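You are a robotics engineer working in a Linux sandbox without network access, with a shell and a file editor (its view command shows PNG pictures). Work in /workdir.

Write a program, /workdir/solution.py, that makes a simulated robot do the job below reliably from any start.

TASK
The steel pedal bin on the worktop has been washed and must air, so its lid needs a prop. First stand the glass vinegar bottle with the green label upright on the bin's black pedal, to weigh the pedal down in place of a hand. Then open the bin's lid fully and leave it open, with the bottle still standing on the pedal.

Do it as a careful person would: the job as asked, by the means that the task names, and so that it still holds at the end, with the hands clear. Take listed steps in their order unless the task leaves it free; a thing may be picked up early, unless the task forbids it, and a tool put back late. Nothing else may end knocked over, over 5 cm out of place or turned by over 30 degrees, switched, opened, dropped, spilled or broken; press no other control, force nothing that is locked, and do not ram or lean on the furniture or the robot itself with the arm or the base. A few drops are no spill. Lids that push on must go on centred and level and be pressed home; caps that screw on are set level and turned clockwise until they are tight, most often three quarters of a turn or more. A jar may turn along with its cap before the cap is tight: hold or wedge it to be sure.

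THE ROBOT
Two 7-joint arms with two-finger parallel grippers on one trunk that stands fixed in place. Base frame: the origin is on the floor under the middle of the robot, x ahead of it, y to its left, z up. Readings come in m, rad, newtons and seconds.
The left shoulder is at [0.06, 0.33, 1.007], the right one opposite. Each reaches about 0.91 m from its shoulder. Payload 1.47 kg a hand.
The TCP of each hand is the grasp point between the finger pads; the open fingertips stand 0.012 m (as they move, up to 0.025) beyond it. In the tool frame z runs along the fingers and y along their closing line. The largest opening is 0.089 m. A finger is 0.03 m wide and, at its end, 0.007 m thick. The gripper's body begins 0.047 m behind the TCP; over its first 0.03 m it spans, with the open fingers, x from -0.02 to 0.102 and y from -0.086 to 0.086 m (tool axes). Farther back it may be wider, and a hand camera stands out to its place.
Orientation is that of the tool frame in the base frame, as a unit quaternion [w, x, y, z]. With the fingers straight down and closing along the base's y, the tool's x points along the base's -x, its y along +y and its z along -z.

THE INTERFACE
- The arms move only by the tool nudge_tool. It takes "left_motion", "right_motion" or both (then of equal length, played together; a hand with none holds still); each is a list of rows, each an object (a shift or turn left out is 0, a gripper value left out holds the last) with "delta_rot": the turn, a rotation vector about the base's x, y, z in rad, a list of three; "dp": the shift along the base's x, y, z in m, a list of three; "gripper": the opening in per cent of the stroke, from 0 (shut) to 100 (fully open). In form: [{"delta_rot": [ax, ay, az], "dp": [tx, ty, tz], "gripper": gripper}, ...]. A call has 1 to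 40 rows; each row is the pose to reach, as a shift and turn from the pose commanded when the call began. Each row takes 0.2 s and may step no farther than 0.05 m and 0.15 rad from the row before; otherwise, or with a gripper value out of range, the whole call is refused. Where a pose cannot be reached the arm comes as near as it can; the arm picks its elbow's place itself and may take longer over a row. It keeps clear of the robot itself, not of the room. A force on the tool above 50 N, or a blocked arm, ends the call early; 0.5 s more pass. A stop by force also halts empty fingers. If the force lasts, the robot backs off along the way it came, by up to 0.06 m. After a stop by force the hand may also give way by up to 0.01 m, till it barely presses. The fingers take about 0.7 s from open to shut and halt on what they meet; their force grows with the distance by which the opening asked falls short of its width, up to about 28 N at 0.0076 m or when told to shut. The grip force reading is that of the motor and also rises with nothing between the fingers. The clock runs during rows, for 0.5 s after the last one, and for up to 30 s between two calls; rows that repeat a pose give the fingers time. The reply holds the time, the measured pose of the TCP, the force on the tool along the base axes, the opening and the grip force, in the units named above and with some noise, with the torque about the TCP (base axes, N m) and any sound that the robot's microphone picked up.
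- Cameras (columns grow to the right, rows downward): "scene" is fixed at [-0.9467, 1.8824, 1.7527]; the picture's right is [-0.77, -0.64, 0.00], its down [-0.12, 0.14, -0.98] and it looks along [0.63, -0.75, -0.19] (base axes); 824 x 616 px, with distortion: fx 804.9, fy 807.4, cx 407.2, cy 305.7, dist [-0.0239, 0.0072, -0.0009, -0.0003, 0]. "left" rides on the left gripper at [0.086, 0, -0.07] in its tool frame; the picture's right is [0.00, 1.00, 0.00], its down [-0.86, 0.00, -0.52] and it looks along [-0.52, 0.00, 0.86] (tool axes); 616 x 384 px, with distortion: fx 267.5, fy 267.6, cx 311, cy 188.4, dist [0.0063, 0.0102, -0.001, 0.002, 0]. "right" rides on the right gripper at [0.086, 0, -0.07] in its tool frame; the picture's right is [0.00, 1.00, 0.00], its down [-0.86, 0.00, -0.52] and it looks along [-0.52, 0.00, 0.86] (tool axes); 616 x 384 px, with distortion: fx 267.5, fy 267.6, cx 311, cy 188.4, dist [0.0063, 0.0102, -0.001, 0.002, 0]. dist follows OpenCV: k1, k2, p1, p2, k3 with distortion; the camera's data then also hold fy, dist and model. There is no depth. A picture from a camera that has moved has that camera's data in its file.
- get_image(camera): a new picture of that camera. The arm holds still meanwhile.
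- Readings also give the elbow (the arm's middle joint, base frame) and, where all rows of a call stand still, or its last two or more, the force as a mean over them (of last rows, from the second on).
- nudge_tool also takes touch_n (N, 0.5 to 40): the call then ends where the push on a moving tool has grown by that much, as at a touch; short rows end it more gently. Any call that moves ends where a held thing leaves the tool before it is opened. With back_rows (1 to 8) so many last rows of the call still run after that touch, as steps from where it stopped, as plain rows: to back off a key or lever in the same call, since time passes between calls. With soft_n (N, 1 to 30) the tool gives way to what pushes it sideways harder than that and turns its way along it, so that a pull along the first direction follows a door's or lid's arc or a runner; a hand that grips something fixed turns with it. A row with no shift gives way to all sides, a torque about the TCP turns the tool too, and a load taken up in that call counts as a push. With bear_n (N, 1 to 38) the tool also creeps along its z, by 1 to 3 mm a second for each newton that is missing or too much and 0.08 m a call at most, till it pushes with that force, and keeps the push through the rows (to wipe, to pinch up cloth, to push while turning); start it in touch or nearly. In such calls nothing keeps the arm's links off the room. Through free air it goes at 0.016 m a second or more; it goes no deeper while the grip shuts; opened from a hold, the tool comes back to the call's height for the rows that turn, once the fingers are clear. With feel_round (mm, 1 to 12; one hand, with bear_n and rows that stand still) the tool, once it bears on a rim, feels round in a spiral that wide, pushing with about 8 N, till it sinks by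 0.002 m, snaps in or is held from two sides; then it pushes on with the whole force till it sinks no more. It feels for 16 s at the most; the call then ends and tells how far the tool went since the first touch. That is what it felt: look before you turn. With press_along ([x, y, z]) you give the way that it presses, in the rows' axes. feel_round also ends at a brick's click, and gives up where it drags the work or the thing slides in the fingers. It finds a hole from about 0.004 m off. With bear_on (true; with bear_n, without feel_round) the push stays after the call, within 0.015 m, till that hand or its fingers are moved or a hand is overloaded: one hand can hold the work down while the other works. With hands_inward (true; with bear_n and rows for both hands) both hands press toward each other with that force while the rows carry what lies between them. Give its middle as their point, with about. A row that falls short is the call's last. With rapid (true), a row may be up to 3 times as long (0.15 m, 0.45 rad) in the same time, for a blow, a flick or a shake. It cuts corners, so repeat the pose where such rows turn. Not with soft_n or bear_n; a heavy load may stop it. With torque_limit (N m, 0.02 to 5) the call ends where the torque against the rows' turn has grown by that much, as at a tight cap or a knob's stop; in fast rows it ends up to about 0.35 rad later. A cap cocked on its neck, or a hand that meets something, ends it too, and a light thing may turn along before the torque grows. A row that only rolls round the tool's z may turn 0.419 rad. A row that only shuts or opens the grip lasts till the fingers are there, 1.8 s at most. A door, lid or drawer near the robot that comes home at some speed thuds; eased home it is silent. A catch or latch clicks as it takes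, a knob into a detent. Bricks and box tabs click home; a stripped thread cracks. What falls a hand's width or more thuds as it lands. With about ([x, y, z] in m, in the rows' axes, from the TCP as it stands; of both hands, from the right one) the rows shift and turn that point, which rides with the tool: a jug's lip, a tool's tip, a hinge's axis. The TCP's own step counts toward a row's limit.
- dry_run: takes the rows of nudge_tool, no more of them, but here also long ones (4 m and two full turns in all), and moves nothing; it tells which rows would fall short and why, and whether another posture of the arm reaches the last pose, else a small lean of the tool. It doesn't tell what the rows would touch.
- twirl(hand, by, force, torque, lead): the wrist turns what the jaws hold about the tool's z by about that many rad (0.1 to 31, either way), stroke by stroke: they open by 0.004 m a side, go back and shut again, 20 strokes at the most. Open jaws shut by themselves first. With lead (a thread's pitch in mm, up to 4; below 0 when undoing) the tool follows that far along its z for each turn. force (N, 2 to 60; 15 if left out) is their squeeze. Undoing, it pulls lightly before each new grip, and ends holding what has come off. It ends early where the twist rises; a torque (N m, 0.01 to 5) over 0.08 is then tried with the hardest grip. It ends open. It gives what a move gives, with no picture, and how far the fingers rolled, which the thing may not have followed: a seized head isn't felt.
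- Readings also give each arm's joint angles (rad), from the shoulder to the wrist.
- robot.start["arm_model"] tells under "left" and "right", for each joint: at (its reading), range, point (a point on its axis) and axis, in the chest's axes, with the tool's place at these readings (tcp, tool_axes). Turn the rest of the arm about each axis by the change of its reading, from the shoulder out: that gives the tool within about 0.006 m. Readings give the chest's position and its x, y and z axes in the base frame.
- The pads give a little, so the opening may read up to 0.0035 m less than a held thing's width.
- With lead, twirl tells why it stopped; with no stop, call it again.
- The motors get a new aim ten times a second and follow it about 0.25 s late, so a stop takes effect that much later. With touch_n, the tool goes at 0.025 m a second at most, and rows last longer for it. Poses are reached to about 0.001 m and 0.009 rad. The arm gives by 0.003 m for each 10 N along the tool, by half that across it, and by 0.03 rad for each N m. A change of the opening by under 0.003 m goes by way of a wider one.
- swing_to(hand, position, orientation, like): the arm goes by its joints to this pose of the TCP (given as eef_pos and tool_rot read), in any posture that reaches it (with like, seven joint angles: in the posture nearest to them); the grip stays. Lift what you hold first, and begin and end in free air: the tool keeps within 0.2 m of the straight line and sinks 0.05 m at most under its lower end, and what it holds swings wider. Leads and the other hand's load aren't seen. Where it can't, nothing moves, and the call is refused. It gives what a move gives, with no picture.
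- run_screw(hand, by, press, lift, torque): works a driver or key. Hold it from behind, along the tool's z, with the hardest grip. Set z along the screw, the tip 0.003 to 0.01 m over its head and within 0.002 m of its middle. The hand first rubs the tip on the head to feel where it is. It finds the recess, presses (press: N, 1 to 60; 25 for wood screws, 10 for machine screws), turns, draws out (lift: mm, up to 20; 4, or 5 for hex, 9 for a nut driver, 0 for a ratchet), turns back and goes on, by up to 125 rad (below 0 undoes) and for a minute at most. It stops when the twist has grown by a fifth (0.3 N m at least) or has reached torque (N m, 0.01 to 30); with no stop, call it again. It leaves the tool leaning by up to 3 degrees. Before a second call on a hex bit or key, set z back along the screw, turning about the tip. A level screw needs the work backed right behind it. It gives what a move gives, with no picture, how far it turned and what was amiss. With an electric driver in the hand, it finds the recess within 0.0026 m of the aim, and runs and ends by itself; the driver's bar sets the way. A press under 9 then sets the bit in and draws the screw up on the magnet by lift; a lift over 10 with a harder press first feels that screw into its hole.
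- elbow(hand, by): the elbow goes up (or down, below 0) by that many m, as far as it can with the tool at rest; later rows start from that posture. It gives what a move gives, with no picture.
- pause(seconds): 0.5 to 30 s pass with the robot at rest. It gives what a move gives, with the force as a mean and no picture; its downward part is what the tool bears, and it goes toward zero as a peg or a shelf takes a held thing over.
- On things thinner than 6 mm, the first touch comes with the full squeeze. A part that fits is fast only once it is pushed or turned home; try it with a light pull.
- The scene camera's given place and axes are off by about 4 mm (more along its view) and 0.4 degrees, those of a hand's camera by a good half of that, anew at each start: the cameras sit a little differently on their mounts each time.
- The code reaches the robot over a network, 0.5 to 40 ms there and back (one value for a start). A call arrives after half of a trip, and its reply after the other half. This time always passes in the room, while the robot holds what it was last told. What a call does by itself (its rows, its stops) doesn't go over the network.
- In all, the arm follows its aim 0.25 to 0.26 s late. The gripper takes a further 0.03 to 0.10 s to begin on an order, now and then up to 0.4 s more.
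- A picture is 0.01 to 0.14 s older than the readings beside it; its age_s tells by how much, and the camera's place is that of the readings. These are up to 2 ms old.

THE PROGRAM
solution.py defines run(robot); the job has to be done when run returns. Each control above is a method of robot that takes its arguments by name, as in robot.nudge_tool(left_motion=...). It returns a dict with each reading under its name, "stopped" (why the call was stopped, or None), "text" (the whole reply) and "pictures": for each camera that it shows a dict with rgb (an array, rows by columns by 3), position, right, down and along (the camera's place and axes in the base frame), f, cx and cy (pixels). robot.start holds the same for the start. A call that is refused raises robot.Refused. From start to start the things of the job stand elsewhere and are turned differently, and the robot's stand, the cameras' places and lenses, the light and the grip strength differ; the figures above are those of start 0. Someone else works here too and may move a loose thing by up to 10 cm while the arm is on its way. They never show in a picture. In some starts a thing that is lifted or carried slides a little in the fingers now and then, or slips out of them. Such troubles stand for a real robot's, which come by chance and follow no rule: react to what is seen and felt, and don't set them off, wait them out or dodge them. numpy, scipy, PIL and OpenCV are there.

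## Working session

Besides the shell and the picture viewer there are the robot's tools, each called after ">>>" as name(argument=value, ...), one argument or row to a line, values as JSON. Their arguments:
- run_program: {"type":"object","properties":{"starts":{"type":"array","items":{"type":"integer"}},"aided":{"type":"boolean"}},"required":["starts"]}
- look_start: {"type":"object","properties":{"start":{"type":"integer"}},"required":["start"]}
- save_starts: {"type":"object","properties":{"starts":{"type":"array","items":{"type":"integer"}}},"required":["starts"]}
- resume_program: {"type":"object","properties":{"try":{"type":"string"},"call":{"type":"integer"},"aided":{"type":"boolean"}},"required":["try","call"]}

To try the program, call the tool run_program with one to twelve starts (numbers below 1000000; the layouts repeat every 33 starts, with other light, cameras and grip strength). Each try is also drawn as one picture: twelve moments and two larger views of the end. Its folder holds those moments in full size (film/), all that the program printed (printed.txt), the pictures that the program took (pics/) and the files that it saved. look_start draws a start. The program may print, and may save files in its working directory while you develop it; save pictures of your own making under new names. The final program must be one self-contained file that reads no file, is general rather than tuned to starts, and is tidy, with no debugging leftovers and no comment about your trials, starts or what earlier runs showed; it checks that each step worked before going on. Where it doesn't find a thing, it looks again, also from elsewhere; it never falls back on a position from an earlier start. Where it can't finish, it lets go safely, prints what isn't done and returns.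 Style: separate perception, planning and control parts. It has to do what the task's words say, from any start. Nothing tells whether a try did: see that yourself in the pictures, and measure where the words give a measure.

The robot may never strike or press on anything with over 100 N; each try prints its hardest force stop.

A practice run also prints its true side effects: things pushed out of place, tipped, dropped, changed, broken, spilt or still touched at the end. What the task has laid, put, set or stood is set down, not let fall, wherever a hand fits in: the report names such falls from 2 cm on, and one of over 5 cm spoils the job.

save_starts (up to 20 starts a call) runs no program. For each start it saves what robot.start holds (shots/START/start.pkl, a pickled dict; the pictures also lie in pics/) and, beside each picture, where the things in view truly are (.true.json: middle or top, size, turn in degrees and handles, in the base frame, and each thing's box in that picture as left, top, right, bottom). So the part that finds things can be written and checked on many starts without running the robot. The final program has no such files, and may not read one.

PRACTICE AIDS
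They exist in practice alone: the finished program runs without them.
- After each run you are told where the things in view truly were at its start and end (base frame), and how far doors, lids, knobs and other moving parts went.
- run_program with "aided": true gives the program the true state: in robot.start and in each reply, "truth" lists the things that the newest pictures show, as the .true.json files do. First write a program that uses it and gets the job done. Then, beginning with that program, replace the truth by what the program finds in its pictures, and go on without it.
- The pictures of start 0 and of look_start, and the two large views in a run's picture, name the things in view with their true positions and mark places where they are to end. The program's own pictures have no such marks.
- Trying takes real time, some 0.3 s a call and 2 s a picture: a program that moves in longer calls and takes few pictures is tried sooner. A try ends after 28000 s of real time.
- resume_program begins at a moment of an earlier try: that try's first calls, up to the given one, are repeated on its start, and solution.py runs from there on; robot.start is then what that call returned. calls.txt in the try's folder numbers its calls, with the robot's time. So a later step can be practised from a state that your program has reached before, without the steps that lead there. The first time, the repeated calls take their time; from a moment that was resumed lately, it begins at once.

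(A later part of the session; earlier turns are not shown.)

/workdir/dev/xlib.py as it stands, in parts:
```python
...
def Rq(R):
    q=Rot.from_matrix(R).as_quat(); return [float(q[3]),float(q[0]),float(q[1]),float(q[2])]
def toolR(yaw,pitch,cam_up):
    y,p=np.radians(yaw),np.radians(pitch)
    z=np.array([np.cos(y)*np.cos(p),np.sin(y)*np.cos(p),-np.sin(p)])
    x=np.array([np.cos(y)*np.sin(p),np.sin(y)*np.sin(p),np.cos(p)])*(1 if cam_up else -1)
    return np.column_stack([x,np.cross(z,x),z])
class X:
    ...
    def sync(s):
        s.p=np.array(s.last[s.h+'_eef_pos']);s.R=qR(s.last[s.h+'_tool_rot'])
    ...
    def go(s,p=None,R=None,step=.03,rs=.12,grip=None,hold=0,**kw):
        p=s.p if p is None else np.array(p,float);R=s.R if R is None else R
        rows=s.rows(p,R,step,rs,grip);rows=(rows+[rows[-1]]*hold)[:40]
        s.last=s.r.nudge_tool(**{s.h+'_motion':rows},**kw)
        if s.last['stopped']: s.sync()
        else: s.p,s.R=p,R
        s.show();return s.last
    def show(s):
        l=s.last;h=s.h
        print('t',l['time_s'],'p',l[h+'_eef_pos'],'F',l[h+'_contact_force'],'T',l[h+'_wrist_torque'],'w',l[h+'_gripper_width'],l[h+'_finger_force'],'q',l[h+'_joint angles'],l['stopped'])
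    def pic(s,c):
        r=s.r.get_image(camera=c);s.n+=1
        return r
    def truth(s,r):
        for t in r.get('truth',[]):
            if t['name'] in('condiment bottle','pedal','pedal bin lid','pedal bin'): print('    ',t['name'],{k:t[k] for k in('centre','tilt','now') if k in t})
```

```bash
cd /workdir; ls runs/003_start0 runs/003_start0/*/; head -c 5000 runs/003_start0/printed.txt; cat runs/003_start0/calls.txt | cut -c1-200
```

```text
runs/003_start0:
calls.txt
film
film.png
pics
printed.txt
solution.py

runs/003_start0/film/:
00_0s.png
01_0s.png
02_6s.png
03_6s.png
04_6s.png
05_11s.png
06_11s.png
07_11s.png
08_11s.png
09_11s.png
10_11s.png
11_11s.png

runs/003_start0/pics/:
000_left.json
000_left.png
000_right.json
000_right.png
000_scene.json
000_scene.png
005_left.json
005_left.png
007_left.json
007_left.png
010_left.json
010_left.png
012_left.json
012_left.png
014_left.json
014_left.png
017_left.json
017_left.png
018_scene.json
018_scene.png
['stopped', 'text', 'time_s', 'left_eef_pos', 'left_tool_rot', 'left_contact_force', 'left_wrist_torque', 'left_gripper_width', 'left_finger_force', 'left_joint angles', 'left_elbow', 'right_eef_pos', 'right_tool_rot', 'right_contact_force', 'right_wrist_torque', 'right_gripper_width', 'right_finger_force', 'right_joint angles', 'right_elbow', 'chest position', 'chest axes', 'truth', 'pictures', 'arm_model'] ['Refused', '__class__', '__delattr__', '__dict__', '__dir__', '__doc__', '__eq__', '__firstlineno__', '__format__', '__ge__', '__getattr__', '__getattribute__', '__getstate__', '__gt__', '__hash__', '__init__', '__init_subclass__', '__le__', '__lt__', '__module__', '__ne__', '__new__', '__reduce__', '__reduce_ex__', '__repr__', '__setattr__', '__sizeof__', '__static_attributes__', '__str__', '__subclasshook__',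 '__weakref__', '_answer', '_n', 'start']
[{'name': 'condiment bottle', 'centre': [0.488, 0.315, 1.03], 'size': [0.066, 0.066, 0.233], 'yaw': -80.0, 'tilt': 0, 'foot_top_z': [0.914, 1.147]}, {'name': 'pedal', 'centre': [0.44, 0.5, 0.953], 'handles': [[0.437, 0.5, 0.958]], 'moves': 'turns', 'axis': [0.0, -1.0, 0.0], 'pivot': [0.685, 0.5, 0.95], 'now': -0.0, 'shut_open': [0.0, 6.0]}, {'name': 'pedal bin lid', 'centre': [0.589, 0.5, 1.277], 'handles': [[0.453, 0.5, 1.265]], 'moves': 'turns', 'axis': [0.0, 1.0, 0.0], 'pivot': [0.715, 0.5, 1.263], 'now': -0.0, 'shut_open': [0.0, 94.0]}, {'name': 'lid', 'centre': [0.488, 0.315, 1.141], 'size': [0.032, 0.032, 0.018], 'yaw': -80.0, 'tilt': 0, 'foot_top_z': [1.132, 1.15]}, {'name': 'pedal bin', 'centre': [0.59, 0.5, 1.086], 'size': [0.25, 0.25, 0.345], 'yaw': -90.0, 'tilt': 0, 'foot_top_z': [0.914, 1.259]}]
{'stopped': None, 'text': 'every row is in reach', 'every row is in reach': '', 'truth': [{'name': 'condiment bottle', 'centre': [0.488, 0.315, 1.03], 'size': [0.066, 0.066, 0.233], 'yaw': -80.0, 'tilt': 0, 'foot_top_z': [0.914, 1.147]}, {'name': 'pedal', 'centre': [0.44, 0.5, 0.953], 'handles': [[0.437, 0.5, 0.958]], 'moves': 'turns', 'axis': [0.0, -1.0, 0.0], 'pivot': [0.685, 0.5, 0.95], 'now': -0.0, 'shut_open': [0.0, 6.0]}, {'name': 'pedal bin lid', 'centre': [0.589, 0.5, 1.277], 'handles': [[0.453, 0.5, 1.265]], 'moves': 'turns', 'axis': [0.0, 1.0, 0.0], 'pivot': [0.715, 0.5, 1.263], 'now': -0.0, 'shut_open': [0.0, 94.0]}, {'name': 'lid', 'centre': [0.488, 0.315, 1.141], 'size': [0.032, 0.032, 0.018], 'yaw': -80.0, 'tilt': 0, 'foot_top_z': [1.132, 1.15]}, {'name': 'pedal bin', 'centre': [0.59, 0.5, 1.086], 'size': [0.25, 0.25, 0.345], 'yaw': -90.0, 'tilt': 0, 'foot_top_z': [0.914, 1.259]}], 'pictures': {}}
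{'stopped': None, 'text': 'left hand would fall short: row 20, 21, 22, 23, 24, 25, 26, 27 (row 20: joint 2, 4 at its end (1 is at the shoulder); short by 0.004 m and 0.052 rad; no clear posture reaches the last pose from here; it does with the tool turned by [0.0, 0.192, -0.192] rad about the base axes)', 'left hand would fall short': 'row 20, 21, 22, 23, 24, 25, 26, 27 (row 20: joint 2, 4 at its end (1 is at the shoulder); short by 0.004 m and 0.052 rad; no clear posture reaches the last pose from here; it does with the tool turned by [0.0, 0.192, -0.192] rad about the base axes)', 'truth': [{'name': 'condiment bottle', 'centre': [0.488, 0.315, 1.03], 'size': [0.066, 0.066, 0.233], 'yaw': -80.0, 'tilt': 0, 'foot_top_z': [0.914, 1.147]}, {'name': 'pedal', 'centre': [0.44, 0.5, 0.953], 'handles': [[0.437, 0.5, 0.958]], 'moves': 'turns', 'axis': [0.0, -1.0, 0.0], 'pivot': [0.685, 0.5, 0.95], 'now': -0.0, 'shut_open': [0.0, 6.0]}, {'name': 'pedal bin lid', 'centre': [0.589, 0.5, 1.277], 'handles': [[0.453, 0.5, 1.265]], 'moves': 'turns', 'axis': [0.0, 1.0, 0.0], 'pivot': [0.715, 0.5, 1.263], 'now': -0.0, 'shut_open': [0.0, 94.0]}, {'name': 'lid', 'centre': [0.488, 0.315, 1.141], 'size': [0.032, 0.032, 0.018], 'yaw': -80.0, 'tilt': 0, 'foot_top_z': [1.132, 1.15]}, {'name': 'pedal bin', 'centre': [0.59, 0.5, 1.086], 'size': [0.25, 0.25, 0.345], 'yaw': -90.0, 'tilt': 0, 'foot_top_z': [0.914, 1.259]}], 'pictures': {}}
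t 1.2 p [0.3306, 0.4012, 1.2488] F [0.3, -0.7, -0.2] T [-0.03, -0.01, 0.0] w 0.0889 0.0 q [1.489, -0.92, -0.588, 1.555, -0.634, 2.304, -2.496] None
time_s: 1.2
left_eef_pos: [0.3306, 0.4012, 1.2488]
left_tool_rot: [0.0, 0.0, 1.0, -0.002]
left_contact_force: [0.3, -0.7, -0.2]
left_wrist_torque: [-0.03, -0.01, 0.0]
left_gripper_width: 0.0889
left_finger_force: 0.0
left_joint angles: [1.489, -0.92, -0.588, 1.555, -0.634, 2.304, -2.496]
left_elbow: [0.0715, 0.5356, 1.2186]
right_eef_pos: [0.327, -0.3301, 1.2293]
right_tool_rot: [0.0, 0.0, 1.0, 0.0]
right_contact_force: [0.2, -0.6, -0.2]
right_wrist_torque: [0.0, 0.02, -0.03]
right_gripper_width: 0.0889
right_finger_force: 0.0
right_joint angles: [1.054, -0.702, -0.497, 1.731, -0.349, 2.025, -2.639]
right_elbow: [0.0084, -0.4752, 1.2606]
left joints allow a turn about the tool's z of: [1.047, -6.283]
chest position: [0.0, -0.0001, 1.007]
chest axes: [[1.0, 0.0, 0.0], [0.0, 1.0, 0.0001], [0.0, 1 0.1 s dry_run
2 0.1 s dry_run
3 1.2 s nudge_tool
4 2.9 s nudge_tool
5 2.9 s get_image
6 4.0 s nudge_tool
7 4.0 s get_image
8 5.9 s nudge_tool
9 5.9 s get_image
10 7.8 s nudge_tool
11 7.8 s get_image
12 9.9 s nudge_tool
13 9.9 s get_image
14 11.2 s nudge_tool
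15 11.2 s get_image
16 11.2 s get_image
```

```bash
cd /workdir; cat > dev/sheet.py <<'E'
import sys,glob
from PIL import Image,ImageDraw
out=sys.argv[1];cols=int(sys.argv[2]);sc=float(sys.argv[3]);fs=sys.argv[4:]
ims=[Image.open(f).convert('RGB') for f in fs]
w=int(max(i.width for i in ims)*sc);h=int(max(i.height for i in ims)*sc)
W=Image.new('RGB',(cols*w,-(-len(ims)//cols)*h))
for k,(i,f) in enumerate(zip(ims,fs)):
    i=i.resize((int(i.width*sc),int(i.height*sc)),Image.LANCZOS);ImageDraw.Draw(i).text((4,4),f[-30:],fill=(255,0,255),font_size=14);W.paste(i,(k%cols*w,k//cols*h))
W.save(out)
E
python3 dev/sheet.py pics/s.png 2 1.4 runs/003_start0/pics/0{05,07,10,12,14,17}_left.png
```

```text
(no output)
```

View /workdir/pics/s.png

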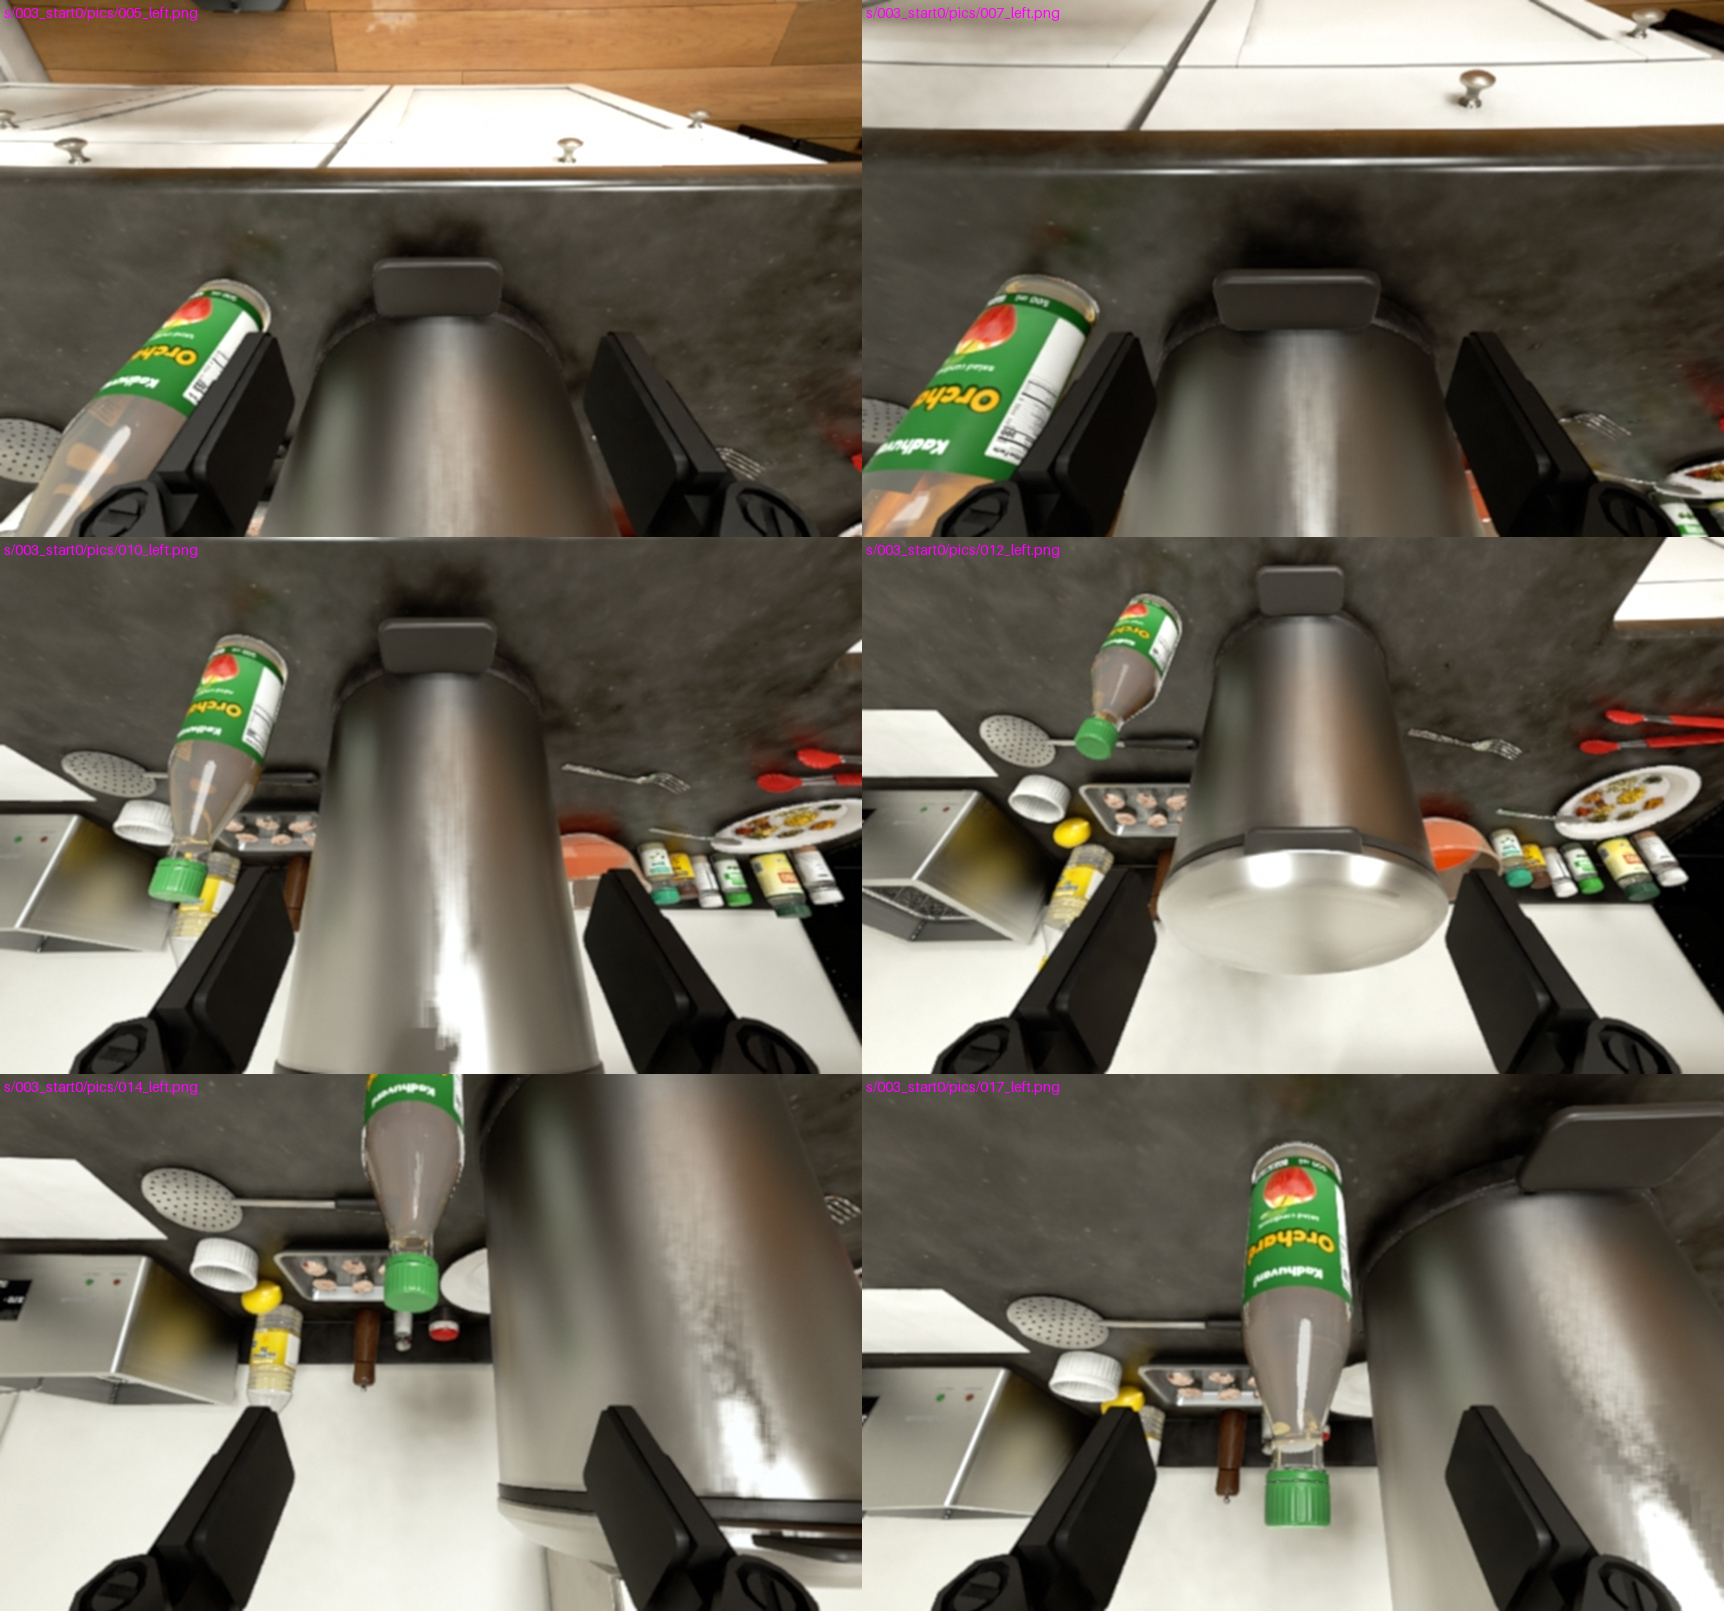

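```bash
cd /workdir; cat > dev/camlib.py <<'E'
import numpy as np, json, cv2
from PIL import Image
def load(f):
    c=json.load(open(f.replace('.png','.json')));c['rgb']=np.array(Image.open(f).convert('RGB'));return c
def proj(c,P):
    P=np.asarray(P,float);d=P-np.array(c['position']);z=d@np.array(c['along']);x=d@np.array(c['right'])/z;y=d@np.array(c['down'])/z
    k1,k2,p1,p2,k3=c['dist'];r=x*x+y*y;g=1+k1*r+k2*r*r+k3*r**3
    return np.stack([c['cx']+c['f']*(x*g+2*p1*x*y+p2*(r+2*x*x)),c['cy']+c['fy']*(y*g+p1*(r+2*y*y)+2*p2*x*y)],-1)
def rect(c,o,a,b,na,nb,res,gain=1,grid=.01):
    A,B=np.meshgrid(np.arange(-na,na,res),np.arange(-nb,nb,res))
    P=np.array(o)+A[...,None]*np.array(a)+B[...,None]*np.array(b)
    u=proj(c,P).astype(np.float32)
    im=np.clip(cv2.remap(c['rgb'],u[...,0],u[...,1],cv2.INTER_CUBIC)*float(gain),0,255).astype(np.uint8)
    m=(np.abs((A+res/2)%grid)<res*.99)&(np.abs((B+res/2)%(grid/4))<res*.99)|(np.abs((B+res/2)%grid)<res*.99)&(np.abs((A+res/2)%(grid/4))<res*.99)
    im[m]=(0,255,255);im[(np.abs(A)<res/2)|(np.abs(B)<res/2)]=(255,0,0)
    return im
E
python3 -c "
import sys;sys.path.insert(0,'dev')
from camlib import *
R='runs/003_start0/pics/%s_left.png'
a=[rect(load(R%n),[.44,.5,.958],[0,1,0],[1,0,0],.07,.05,.00025,2.2) for n in('005','007','010','012')]
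t=rect(load(R%'012'),[.44,.5,1.268],[0,1,0],[1,0,0],.07,.05,.00025,1.5)
t2=rect(load('shots/31/pics/000_scene.png'),[.44,.6,1.268],[0,1,0],[1,0,0],.07,.05,.00025,1.5)
b=rect(load(R%'017'),[.488,.315,1.034],[0,1,0],[0,0,-1],.07,.15,.00025)
Image.fromarray(np.hstack([np.vstack([a[0],a[1],t]),np.vstack([a[2],a[3],t2]),b])).save('pics/s.png')
"
```

```text
(no output)
```

View /workdir/pics/s.png

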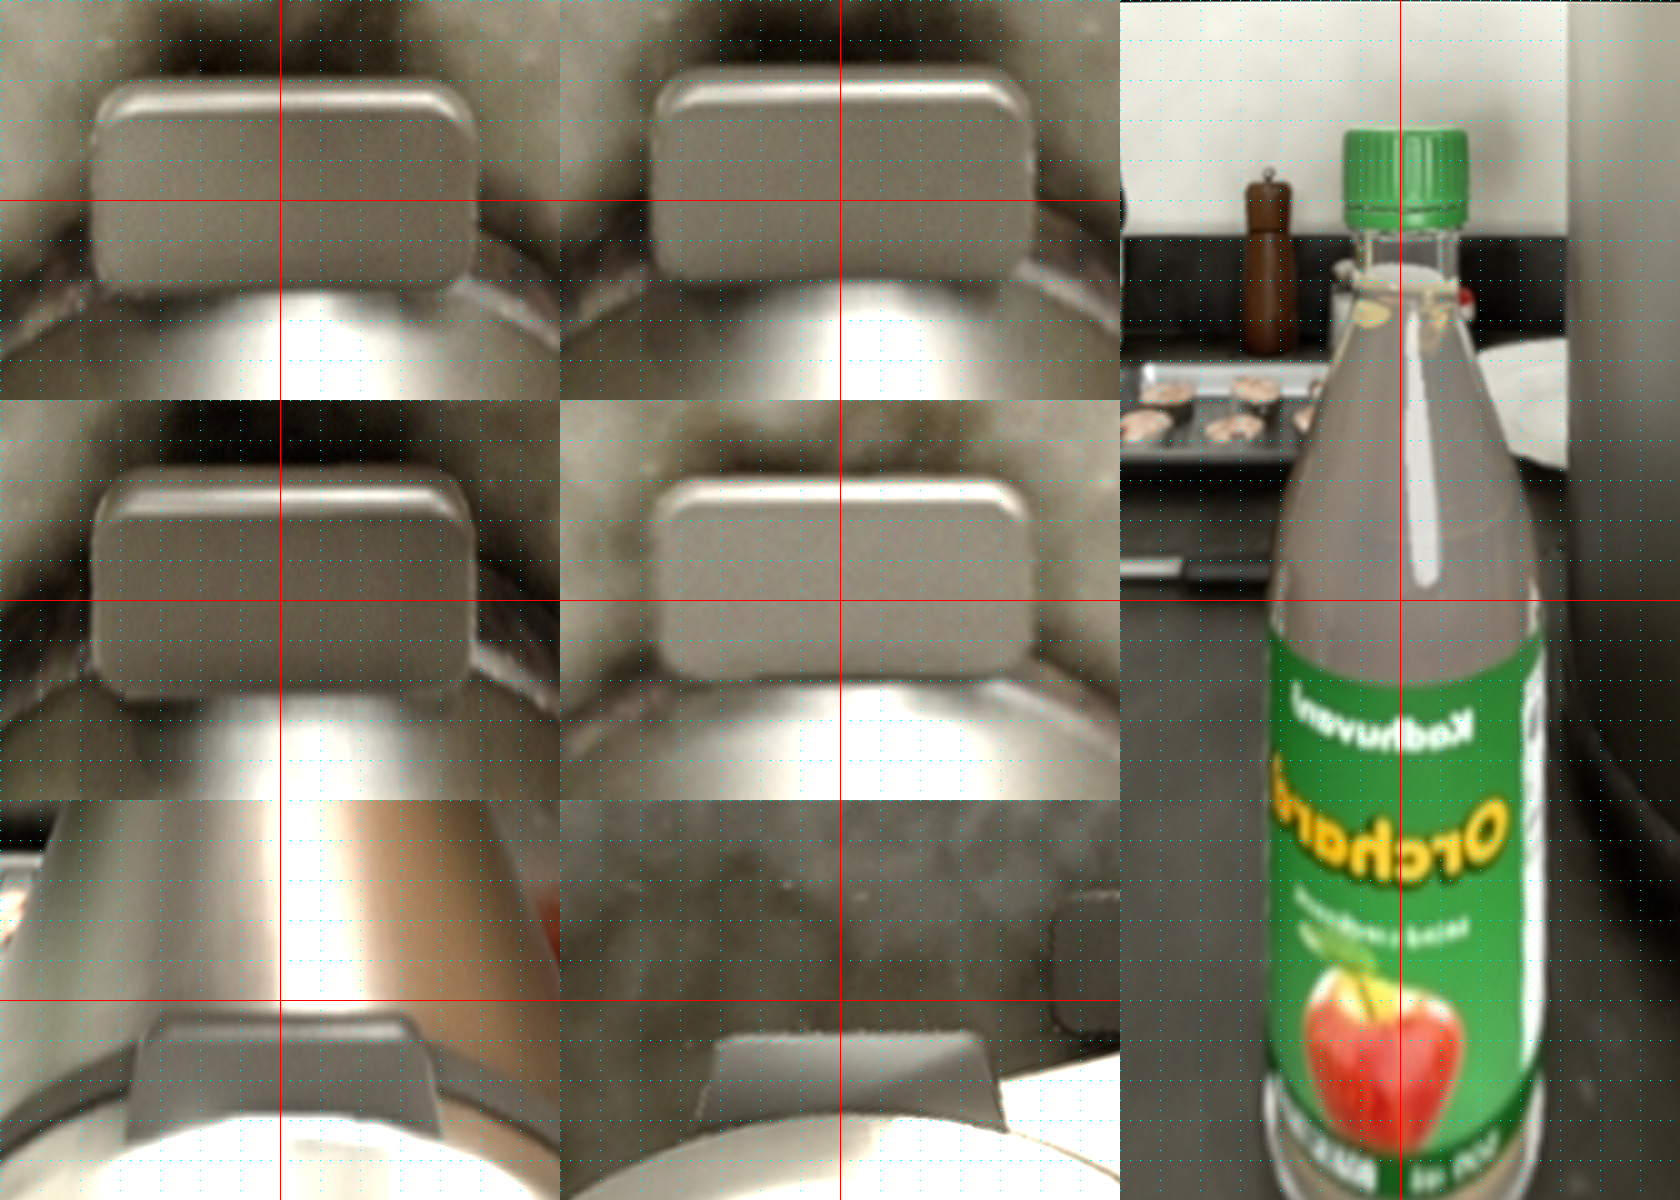

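```bash
cd /workdir; cat > dev/e2.py <<'E'
def run(robot):
    x=X(robot,'left')
    R=toolR(0,50,False);z=R[:,2]
    g=np.array([.488,.315,1.137])
    x.go(g-.08*z,R);x.go(g,step=.015,grip=70,hold=2);x.truth(x.pic('left'))
    x.go(grip=0,hold=2);x.truth(x.pic('left'))
    x.go(g+[0,0,.012],step=.004,hold=4);x.truth(x.pic('left'))
    x.go([.40,.36,g[2]+.012],step=.015)
    x.go([.40,.36,g[2]+.052],step=.015)
    x.go([.425,.5,g[2]+.052],step=.015,hold=4);x.truth(x.pic('left'))
    for k in range(1,13):
        x.go([.425+.001*k,.5,g[2]+.052],hold=4);x.truth(x.last)
    x.truth(x.pic('scene'))
    x.go([.432,.5,g[2]+.052],hold=4);x.truth(x.last)
    for k in range(1,14):
        x.go([.432,.5,g[2]+.052-.001*k],hold=4);x.truth(x.last)
    x.go(grip=60,hold=4);x.truth(x.pic('left'))
    x.go(x.p-.08*z,step=.015,hold=8);x.truth(x.pic('left'))
    x.truth(x.pic('scene'))
E
cat dev/xlib.py dev/e2.py > solution.py
```

```text
(no output)
```

>>> run_program(
  starts=[0],
  aided=true,
)

```text
start 0: the program ran to its end; ended at 60 s after 43 calls; force stops 0; side effects: none; picture: runs/004_start0/film.png
truly, at the start (base frame, m): condiment bottle middle [0.488, 0.315, 1.03], turned -80.0 degrees; pedal middle [0.44, 0.5, 0.953], turned to -0.0 degrees (shut 0.0, open 6.0); pedal bin lid middle [0.589, 0.5, 1.277], turned to -0.0 degrees (shut 0.0, open 94.0); lid middle [0.488, 0.315, 1.141], turned -80.0 degrees; pedal bin middle [0.59, 0.5, 1.086], turned -90.0 degrees
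truly, at the end (base frame, m): condiment bottle middle [0.431, 0.5, 1.074], turned -79.0 degrees; pedal middle [0.44, 0.5, 0.953], turned to 0.0 degrees (shut 0.0, open 6.0); pedal bin lid middle [0.589, 0.5, 1.277], turned to -0.0 degrees (shut 0.0, open 94.0); lid middle [0.431, 0.5, 1.185], turned -79.0 degrees; pedal bin middle [0.59, 0.5, 1.086], turned -90.0 degrees
truly, parts that move: pedal turns from 0 (shut) to 6 (open) degrees: -0 at the start, -0 to -0 on the way, 0 at the end; pedal bin lid turns from 0 (shut) to 94 (open) degrees: -0 at the start, -0 to -0 on the way, -0 at the end; middle drawer slides from 0 (shut) to 380 (open) mm: 0 at the start, 0 to 0 on the way, 0 at the end
, 0.01] w 0.0305 27.2 q [1.276, -1.529, -0.6, 2.178, -1.223, 1.674, -2.686] None
     condiment bottle {'centre': [0.432, 0.5, 1.075], 'tilt': 0}
     pedal {'centre': [0.44, 0.5, 0.953], 'now': 0.0}
     pedal bin lid {'centre': [0.589, 0.5, 1.277], 'now': -0.0}
     pedal bin {'centre': [0.59, 0.5, 1.086], 'tilt': 0}
t 50.2 p [0.4322, 0.5002, 1.1801] F [-0.7, -0.3, -1.8] T [-0.02, -0.03, 0.01] w 0.0305 27.0 q [1.276, -1.529, -0.6, 2.178, -1.223, 1.674, -2.686] None
     condiment bottle {'centre': [0.432, 0.5, 1.075], 'tilt': 0}
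     pedal {'centre': [0.44, 0.5, 0.953], 'now': 0.0}
     pedal bin lid {'centre': [0.589, 0.5, 1.277], 'now': -0.0}
     pedal bin {'centre': [0.59, 0.5, 1.086], 'tilt': 0}
t 51.7 p [0.4318, 0.5003, 1.1801] F [0.1, 0.4, 2.6] T [-0.02, -0.04, 0.0] w 0.0305 27.8 q [1.274, -1.531, -0.6, 2.18, -1.223, 1.672, -2.686] None
     condiment bottle {'centre': [0.431, 0.5, 1.074], 'tilt': 0}
     pedal {'centre': [0.44, 0.5, 0.953], 'now': 0.0}
     pedal bin lid {'centre': [0.589, 0.5, 1.277], 'now': -0.0}
     pedal bin {'centre': [0.59, 0.5, 1.086], 'tilt': 0}
t 53.2 p [0.4314, 0.5002, 1.1801] F [0.6, 0.0, 5.0] T [-0.03, -0.02, 0.03] w 0.0305 27.7 q [1.272, -1.532, -0.6, 2.182, -1.223, 1.672, -2.686] None
     condiment bottle {'centre': [0.431, 0.5, 1.074], 'tilt': 0}
     pedal {'centre': [0.44, 0.5, 0.953], 'now': 0.0}
     pedal bin lid {'centre': [0.589, 0.5, 1.277], 'now': 0.0}
     pedal bin {'centre': [0.59, 0.5, 1.086], 'tilt': 0}
t 56.2 p [0.4319, 0.5002, 1.1802] F [-0.1, -0.1, 0.1] T [-0.02, 0.03, -0.01] w 0.0539 0.1 q [1.272, -1.529, -0.6, 2.18, -1.222, 1.67, -2.686] None
     condiment bottle {'centre': [0.431, 0.5, 1.074], 'tilt': 0}
     pedal {'centre': [0.44, 0.5, 0.953], 'now': 0.0}
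     pedal bin lid {'centre': [0.589, 0.5, 1.277], 'now': -0.0}
     pedal bin {'centre': [0.59, 0.5, 1.086], 'tilt': 0}
t 59.5 p [0.3806, 0.4995, 1.237] F [-0.5, -0.1, 0.2] T [0.0, -0.01, -0.01] w 0.0539 0.0 q [1.234, -1.447, -0.449, 2.063, -1.084, 1.777, -2.71] None
     condiment bottle {'centre': [0.431, 0.5, 1.074], 'tilt': 0}
     pedal {'centre': [0.44, 0.5, 0.953], 'now': 0.0}
     pedal bin lid {'centre': [0.589, 0.5, 1.277], 'now': -0.0}
     pedal bin {'centre': [0.59, 0.5, 1.086], 'tilt': 0}
     condiment bottle {'centre': [0.431, 0.5, 1.074], 'tilt': 0}
     pedal {'centre': [0.44, 0.5, 0.953], 'now': 0.0}
     pedal bin lid {'centre': [0.589, 0.5, 1.277], 'now': -0.0}
     pedal bin {'centre': [0.59, 0.5, 1.086], 'tilt': 0}
```

```bash
cd /workdir; grep -v "pedal" runs/004_start0/printed.txt | sed 's/ q \[.*\]//' | paste -sd' ' | sed 's/ t \([0-9]\)/\nt \1/g; s/  */ /g; s/condiment bottle//g'; cat runs/004_start0/calls.txt | tail -4; ls runs/004_start0/pics; python3 dev/sheet.py pics/s.png 3 1 runs/004_start0/pics/0{0[1-9],[1-9]?}_*.png
```

```text
t 1.9 p [0.4359, 0.3158, 1.1975] F [-1.3, -0.2, 0.1] T [0.0, -0.02, -0.03] w 0.0889 0.0 None
t 4.0 p [0.4885, 0.3153, 1.1354] F [-0.5, -0.4, 1.1] T [0.01, 0.01, 0.0] w 0.062 0.0 None  {'centre': [0.488, 0.315, 1.03], 'tilt': 0}
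t 5.5 p [0.4885, 0.315, 1.1354] F [0.0, 0.9, -0.4] T [0.0, -0.01, -0.03] w 0.0305 28.4 None  {'centre': [0.488, 0.315, 1.03], 'tilt': 0}
t 7.7 p [0.4888, 0.315, 1.1489] F [0.5, -0.3, -8.4] T [0.03, 0.03, -0.04] w 0.0305 28.0 None  {'centre': [0.488, 0.315, 1.044], 'tilt': 0}
t 9.6 p [0.4005, 0.3593, 1.1485] F [0.8, -0.7, -8.1] T [-0.05, -0.01, -0.02] w 0.0305 27.6 None
t 10.7 p [0.4005, 0.3597, 1.1892] F [0.3, 0.4, -9.6] T [0.0, -0.01, 0.02] w 0.0305 27.7 None
t 14.0 p [0.425, 0.5018, 1.1886] F [0.9, 0.5, -8.6] T [-0.01, -0.01, 0.01] w 0.0305 27.8 None  {'centre': [0.424, 0.502, 1.083], 'tilt': 0}
t 15.6 p [0.4265, 0.5013, 1.1884] F [0.5, 0.7, -7.5] T [-0.01, -0.01, 0.0] w 0.0305 27.5 None  {'centre': [0.426, 0.501, 1.083], 'tilt': 0}
t 17.1 p [0.4279, 0.5004, 1.1894] F [-1.1, 0.4, -9.5] T [-0.01, -0.01, -0.02] w 0.0305 27.8 None  {'centre': [0.427, 0.501, 1.084], 'tilt': 0}
t 18.6 p [0.4279, 0.5004, 1.1894] F [-0.3, -0.7, -8.1] T [0.0, -0.01, -0.03] w 0.0305 27.0 None  {'centre': [0.427, 0.501, 1.084], 'tilt': 0}
t 20.1 p [0.4289, 0.5007, 1.1891] F [-0.5, 0.3, -8.5] T [-0.01, -0.01, -0.01] w 0.0305 27.6 None  {'centre': [0.428, 0.501, 1.083], 'tilt': 0}
t 21.6 p [0.4303, 0.5002, 1.1888] F [-0.4, 0.4, -8.4] T [0.0, -0.01, 0.04] w 0.0305 27.7 None  {'centre': [0.43, 0.5, 1.083], 'tilt': 0}
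t 23.1 p [0.4312, 0.5002, 1.1885] F [-0.7, -0.3, -8.3] T [-0.01, 0.02, 0.01] w 0.0305 27.1 None  {'centre': [0.43, 0.501, 1.083], 'tilt': 0}
t 24.6 p [0.4324, 0.4995, 1.1882] F [-0.6, 0.1, -8.2] T [-0.02, 0.0, -0.01] w 0.0305 27.9 None  {'centre': [0.432, 0.5, 1.083], 'tilt': 0}
t 26.1 p [0.4334, 0.4997, 1.189] F [0.5, 0.0, -8.9] T [-0.02, -0.03, -0.03] w 0.0305 28.1 None  {'centre': [0.433, 0.5, 1.083], 'tilt': 0}
t 27.6 p [0.4341, 0.4999, 1.1887] F [-0.7, -0.4, -8.1] T [-0.01, -0.01, -0.03] w 0.0305 28.2 None  {'centre': [0.433, 0.5, 1.083], 'tilt': 0}
t 29.1 p [0.4349, 0.4996, 1.1893] F [0.4, -0.5, -8.3] T [0.04, -0.04, 0.01] w 0.0305 27.8 None  {'centre': [0.434, 0.5, 1.084], 'tilt': 0}
t 30.6 p [0.4361, 0.4999, 1.1888] F [0.9, 0.1, -8.9] T [0.03, -0.01, 0.03] w 0.0305 28.4 None  {'centre': [0.435, 0.5, 1.083], 'tilt': 0}
t 32.1 p [0.4373, 0.4994, 1.1888] F [-1.7, 1.2, -8.6] T [0.04, 0.17, 0.05] w 0.0305 27.8 None  {'centre': [0.436, 0.5, 1.083], 'tilt': 1}  {'centre': [0.436, 0.5, 1.083], 'tilt': 1}
t 33.6 p [0.4323, 0.5, 1.1885] F [-0.7, -0.2, -7.9] T [0.02, -0.01, 0.0] w 0.0305 27.5 None  {'centre': [0.432, 0.5, 1.083], 'tilt': 0}
t 35.2 p [0.4323, 0.5, 1.1885] F [0.1, 0.3, -8.9] T [-0.01, -0.03, -0.02] w 0.0305 27.2 None  {'centre': [0.432, 0.5, 1.083], 'tilt': 0}
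t 36.7 p [0.4326, 0.5, 1.1869] F [0.2, 0.1, -8.3] T [0.04, -0.03, 0.01] w 0.0305 27.6 None  {'centre': [0.432, 0.5, 1.081], 'tilt': 0}
t 38.2 p [0.4326, 0.4996, 1.1863] F [-0.5, -1.2, -8.2] T [-0.01, -0.07, 0.01] w 0.0305 27.6 None  {'centre': [0.432, 0.5, 1.081], 'tilt': 0}
t 39.7 p [0.4333, 0.4996, 1.1851] F [-0.7, -0.2, -8.5] T [0.0, 0.01, -0.02] w 0.0305 27.8 None  {'centre': [0.433, 0.5, 1.08], 'tilt': 0}
t 41.2 p [0.4334, 0.4992, 1.184] F [-0.7, -0.2, -7.7] T [0.01, 0.03, 0.02] w 0.0305 27.7 None  {'centre': [0.433, 0.499, 1.078], 'tilt': 0}
t 42.7 p [0.4325, 0.4993, 1.1827] F [-0.4, 0.3, -8.7] T [0.0, -0.04, -0.03] w 0.0305 27.5 None  {'centre': [0.432, 0.5, 1.077], 'tilt': 0}
t 44.2 p [0.4328, 0.5004, 1.1814] F [0.7, 0.4, -8.9] T [-0.03, -0.01, 0.01] w 0.0305 27.5 None  {'centre': [0.432, 0.501, 1.076], 'tilt': 0}
t 45.7 p [0.4328, 0.5004, 1.1814] F [0.4, 0.9, -8.5] T [0.02, 0.0, 0.03] w 0.0305 27.7 None  {'centre': [0.432, 0.501, 1.076], 'tilt': 0}
t 47.2 p [0.4328, 0.4999, 1.1801] F [-1.2, 0.2, -8.0] T [0.04, 0.04, 0.0] w 0.0305 27.9 None  {'centre': [0.432, 0.5, 1.075], 'tilt': 0}
t 48.7 p [0.4322, 0.5001, 1.1801] F [0.2, 0.8, -5.0] T [0.0, -0.04, 0.01] w 0.0305 27.2 None  {'centre': [0.432, 0.5, 1.075], 'tilt': 0}
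t 50.2 p [0.4322, 0.5002, 1.1801] F [-0.7, -0.3, -1.8] T [-0.02, -0.03, 0.01] w 0.0305 27.0 None  {'centre': [0.432, 0.5, 1.075], 'tilt': 0}
t 51.7 p [0.4318, 0.5003, 1.1801] F [0.1, 0.4, 2.6] T [-0.02, -0.04, 0.0] w 0.0305 27.8 None  {'centre': [0.431, 0.5, 1.074], 'tilt': 0}
t 53.2 p [0.4314, 0.5002, 1.1801] F [0.6, 0.0, 5.0] T [-0.03, -0.02, 0.03] w 0.0305 27.7 None  {'centre': [0.431, 0.5, 1.074], 'tilt': 0}
t 56.2 p [0.4319, 0.5002, 1.1802] F [-0.1, -0.1, 0.1] T [-0.02, 0.03, -0.01] w 0.0539 0.1 None  {'centre': [0.431, 0.5, 1.074], 'tilt': 0}
t 59.5 p [0.3806, 0.4995, 1.237] F [-0.5, -0.1, 0.2] T [0.0, -0.01, -0.01] w 0.0539 0.0 None  {'centre': [0.431, 0.5, 1.074], 'tilt': 0}  {'centre': [0.431, 0.5, 1.074], 'tilt': 0}
40 56.2 s get_image
41 59.5 s nudge_tool
42 59.5 s get_image
43 59.6 s get_image
000_left.json
000_left.png
000_right.json
000_right.png
000_scene.json
000_scene.png
003_left.json
003_left.png
006_left.json
006_left.png
008_left.json
008_left.png
013_left.json
013_left.png
029_scene.json
029_scene.png
049_left.json
049_left.png
051_left.json
051_left.png
052_scene.json
052_scene.png
```

View /workdir/pics/s.png

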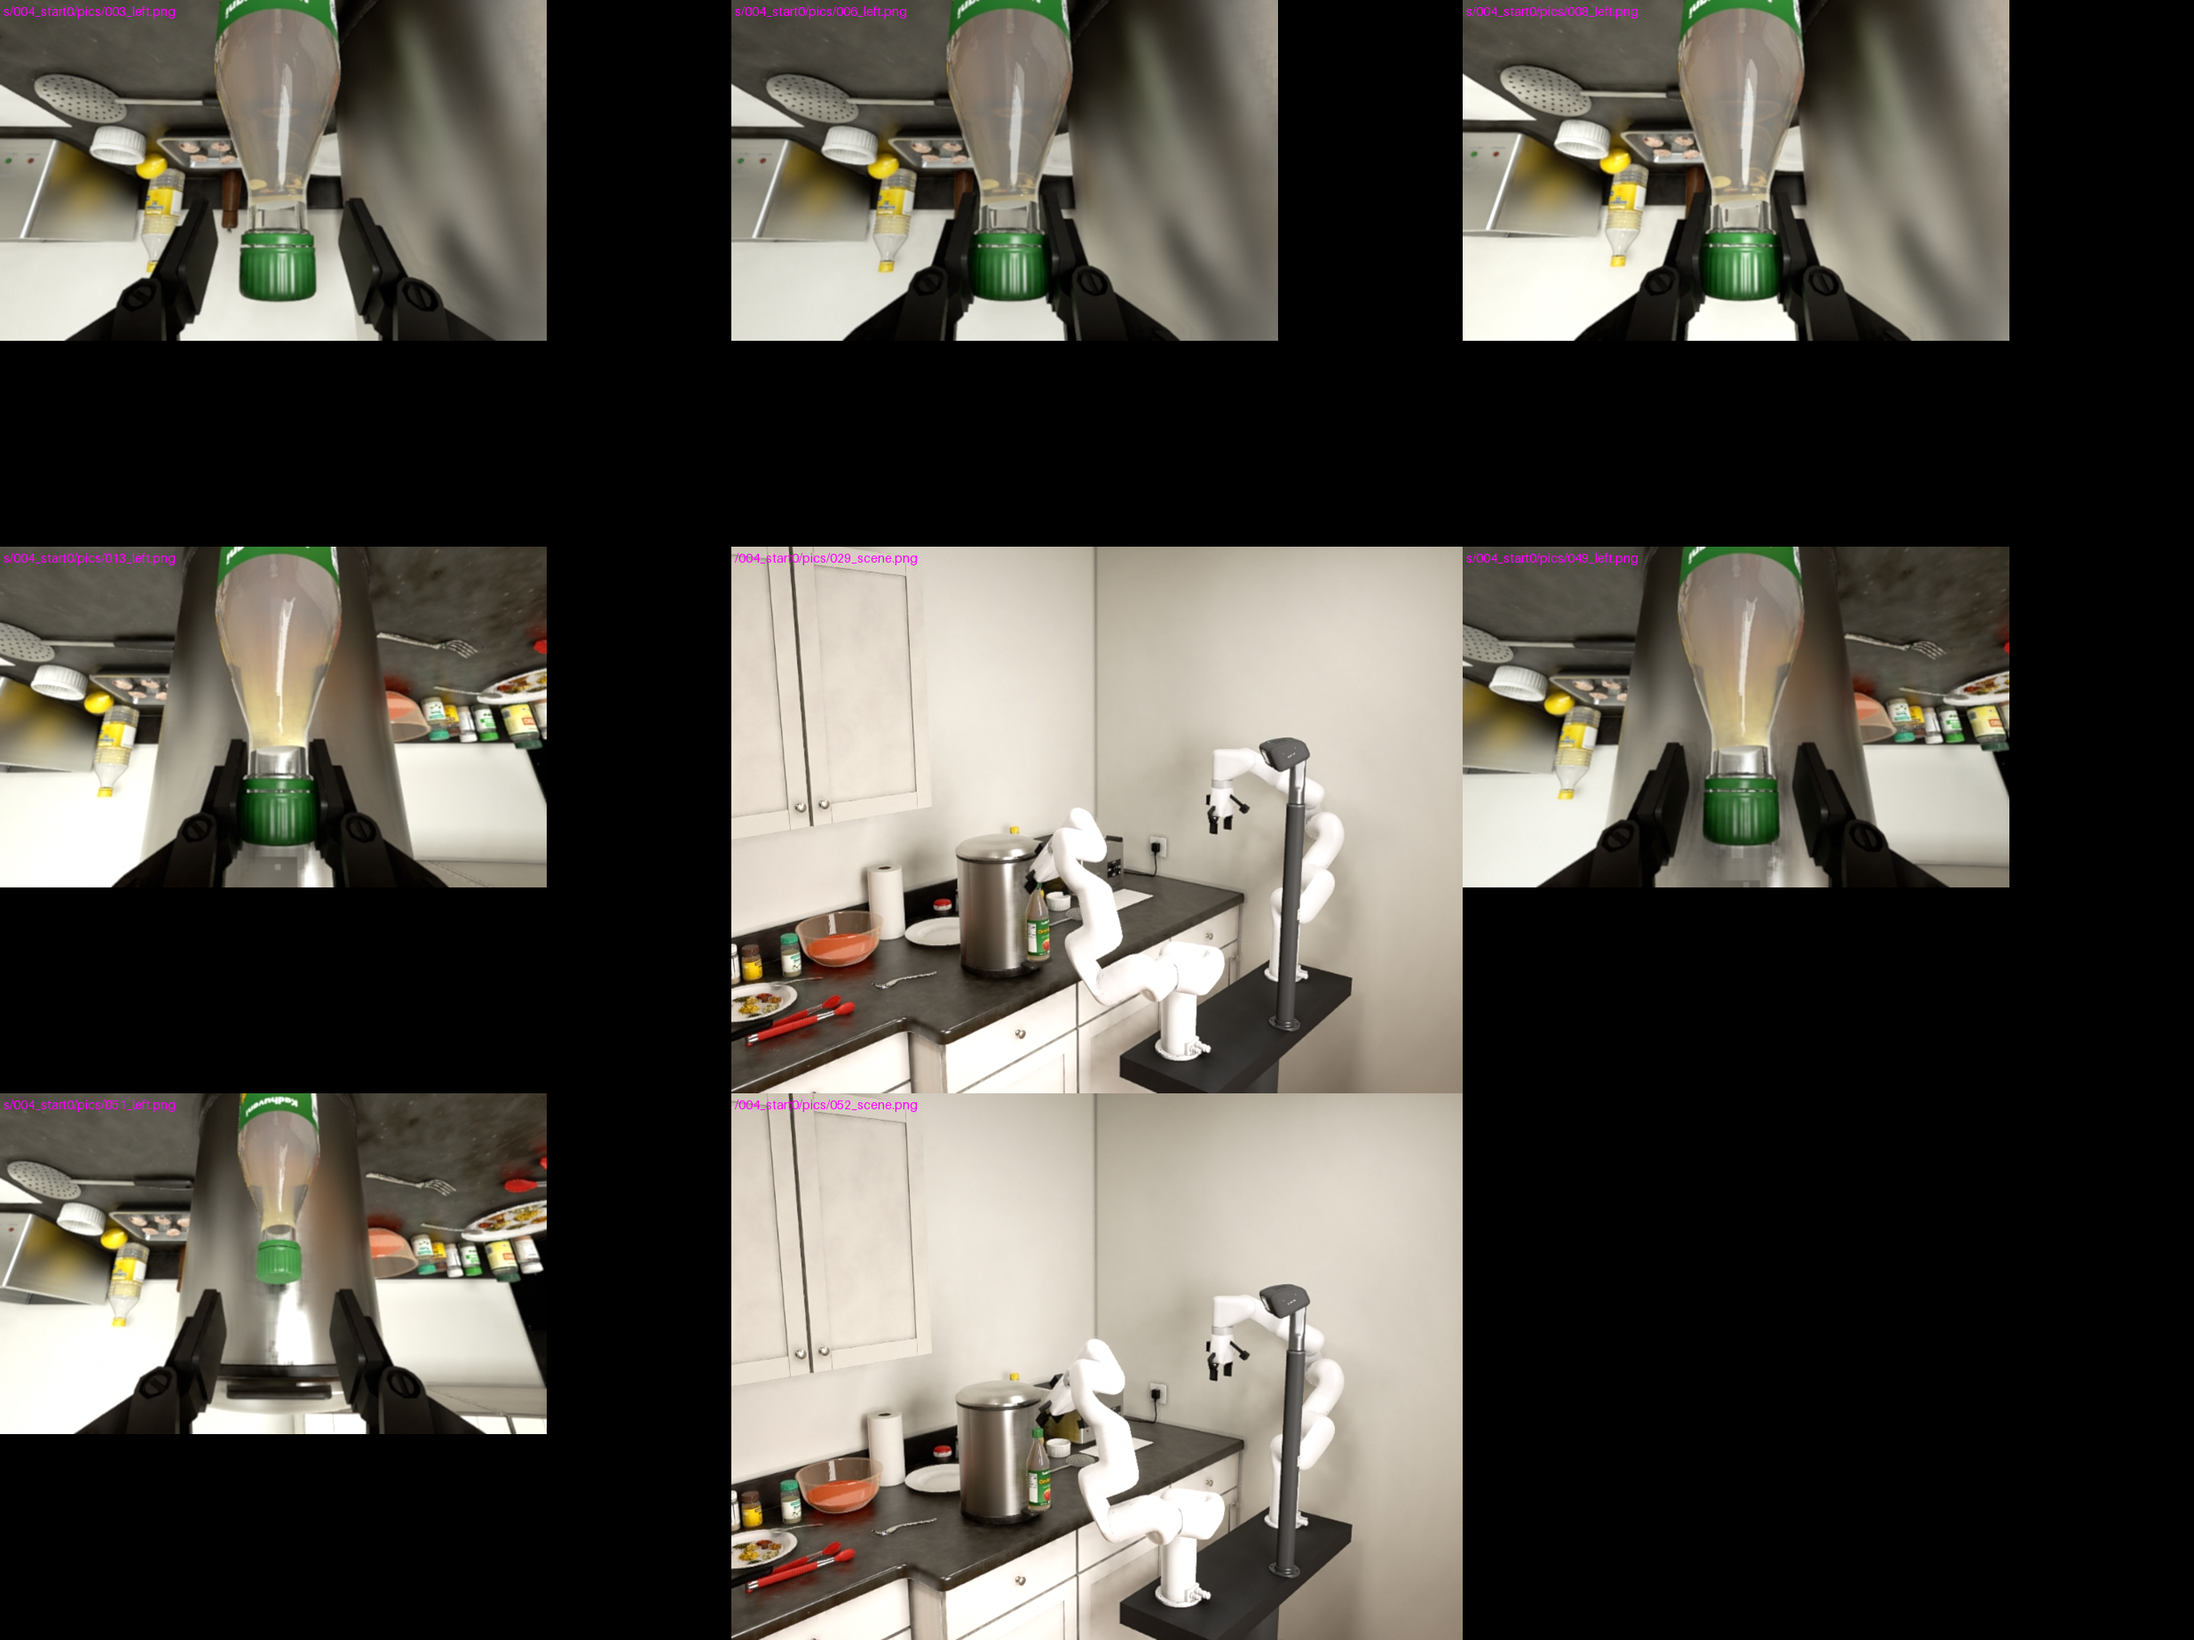

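```bash
cd /workdir; cat > dev/e3.py <<'E'
def run(robot):
    x=X(robot,'left')
    x.go([.36,.5,1.28],grip=0)
    R=toolR(0,0,True)
    x.last=robot.swing_to(hand='left',position=[.38,.5,1.26],orientation=Rq(R));x.sync();x.show();print(x.last['text'][:300])
    x.go([.40,.5,1.24],R);x.truth(x.pic('left'))
    x.go([.435,.5,1.24],step=.01);x.truth(x.pic('left'))
    x.go([.455,.5,1.24],step=.002,touch_n=3);x.truth(x.pic('scene'))
    tip=.4685-x.p[0];print('tip',tip)
    x.go(x.p-[.004,0,0])
    x.go(x.p+[0,0,.015],step=.002,hold=3);x.truth(x.last)
    piv=np.array([.715,.5,1.263])
    c0=x.p+[tip,0,.015]-piv;print(c0)
    for a in list(range(4,60,6))+list(range(60,96,3)):
        R=toolR(0,-a*.3,True)
        c=piv+Rot.from_euler('y',a,degrees=True).apply(c0)
        x.go(c-R@[.015,0,tip],R,step=.005,hold=3);x.truth(x.last)
        if a in(22,46,69,90): x.pic('left');x.pic('scene')
    x.go(x.p-.1*x.R[:,2],step=.01,hold=10);x.truth(x.pic('left'));x.pic('scene')
E
cat dev/xlib.py dev/e3.py > solution.py
```

```text
(no output)
```

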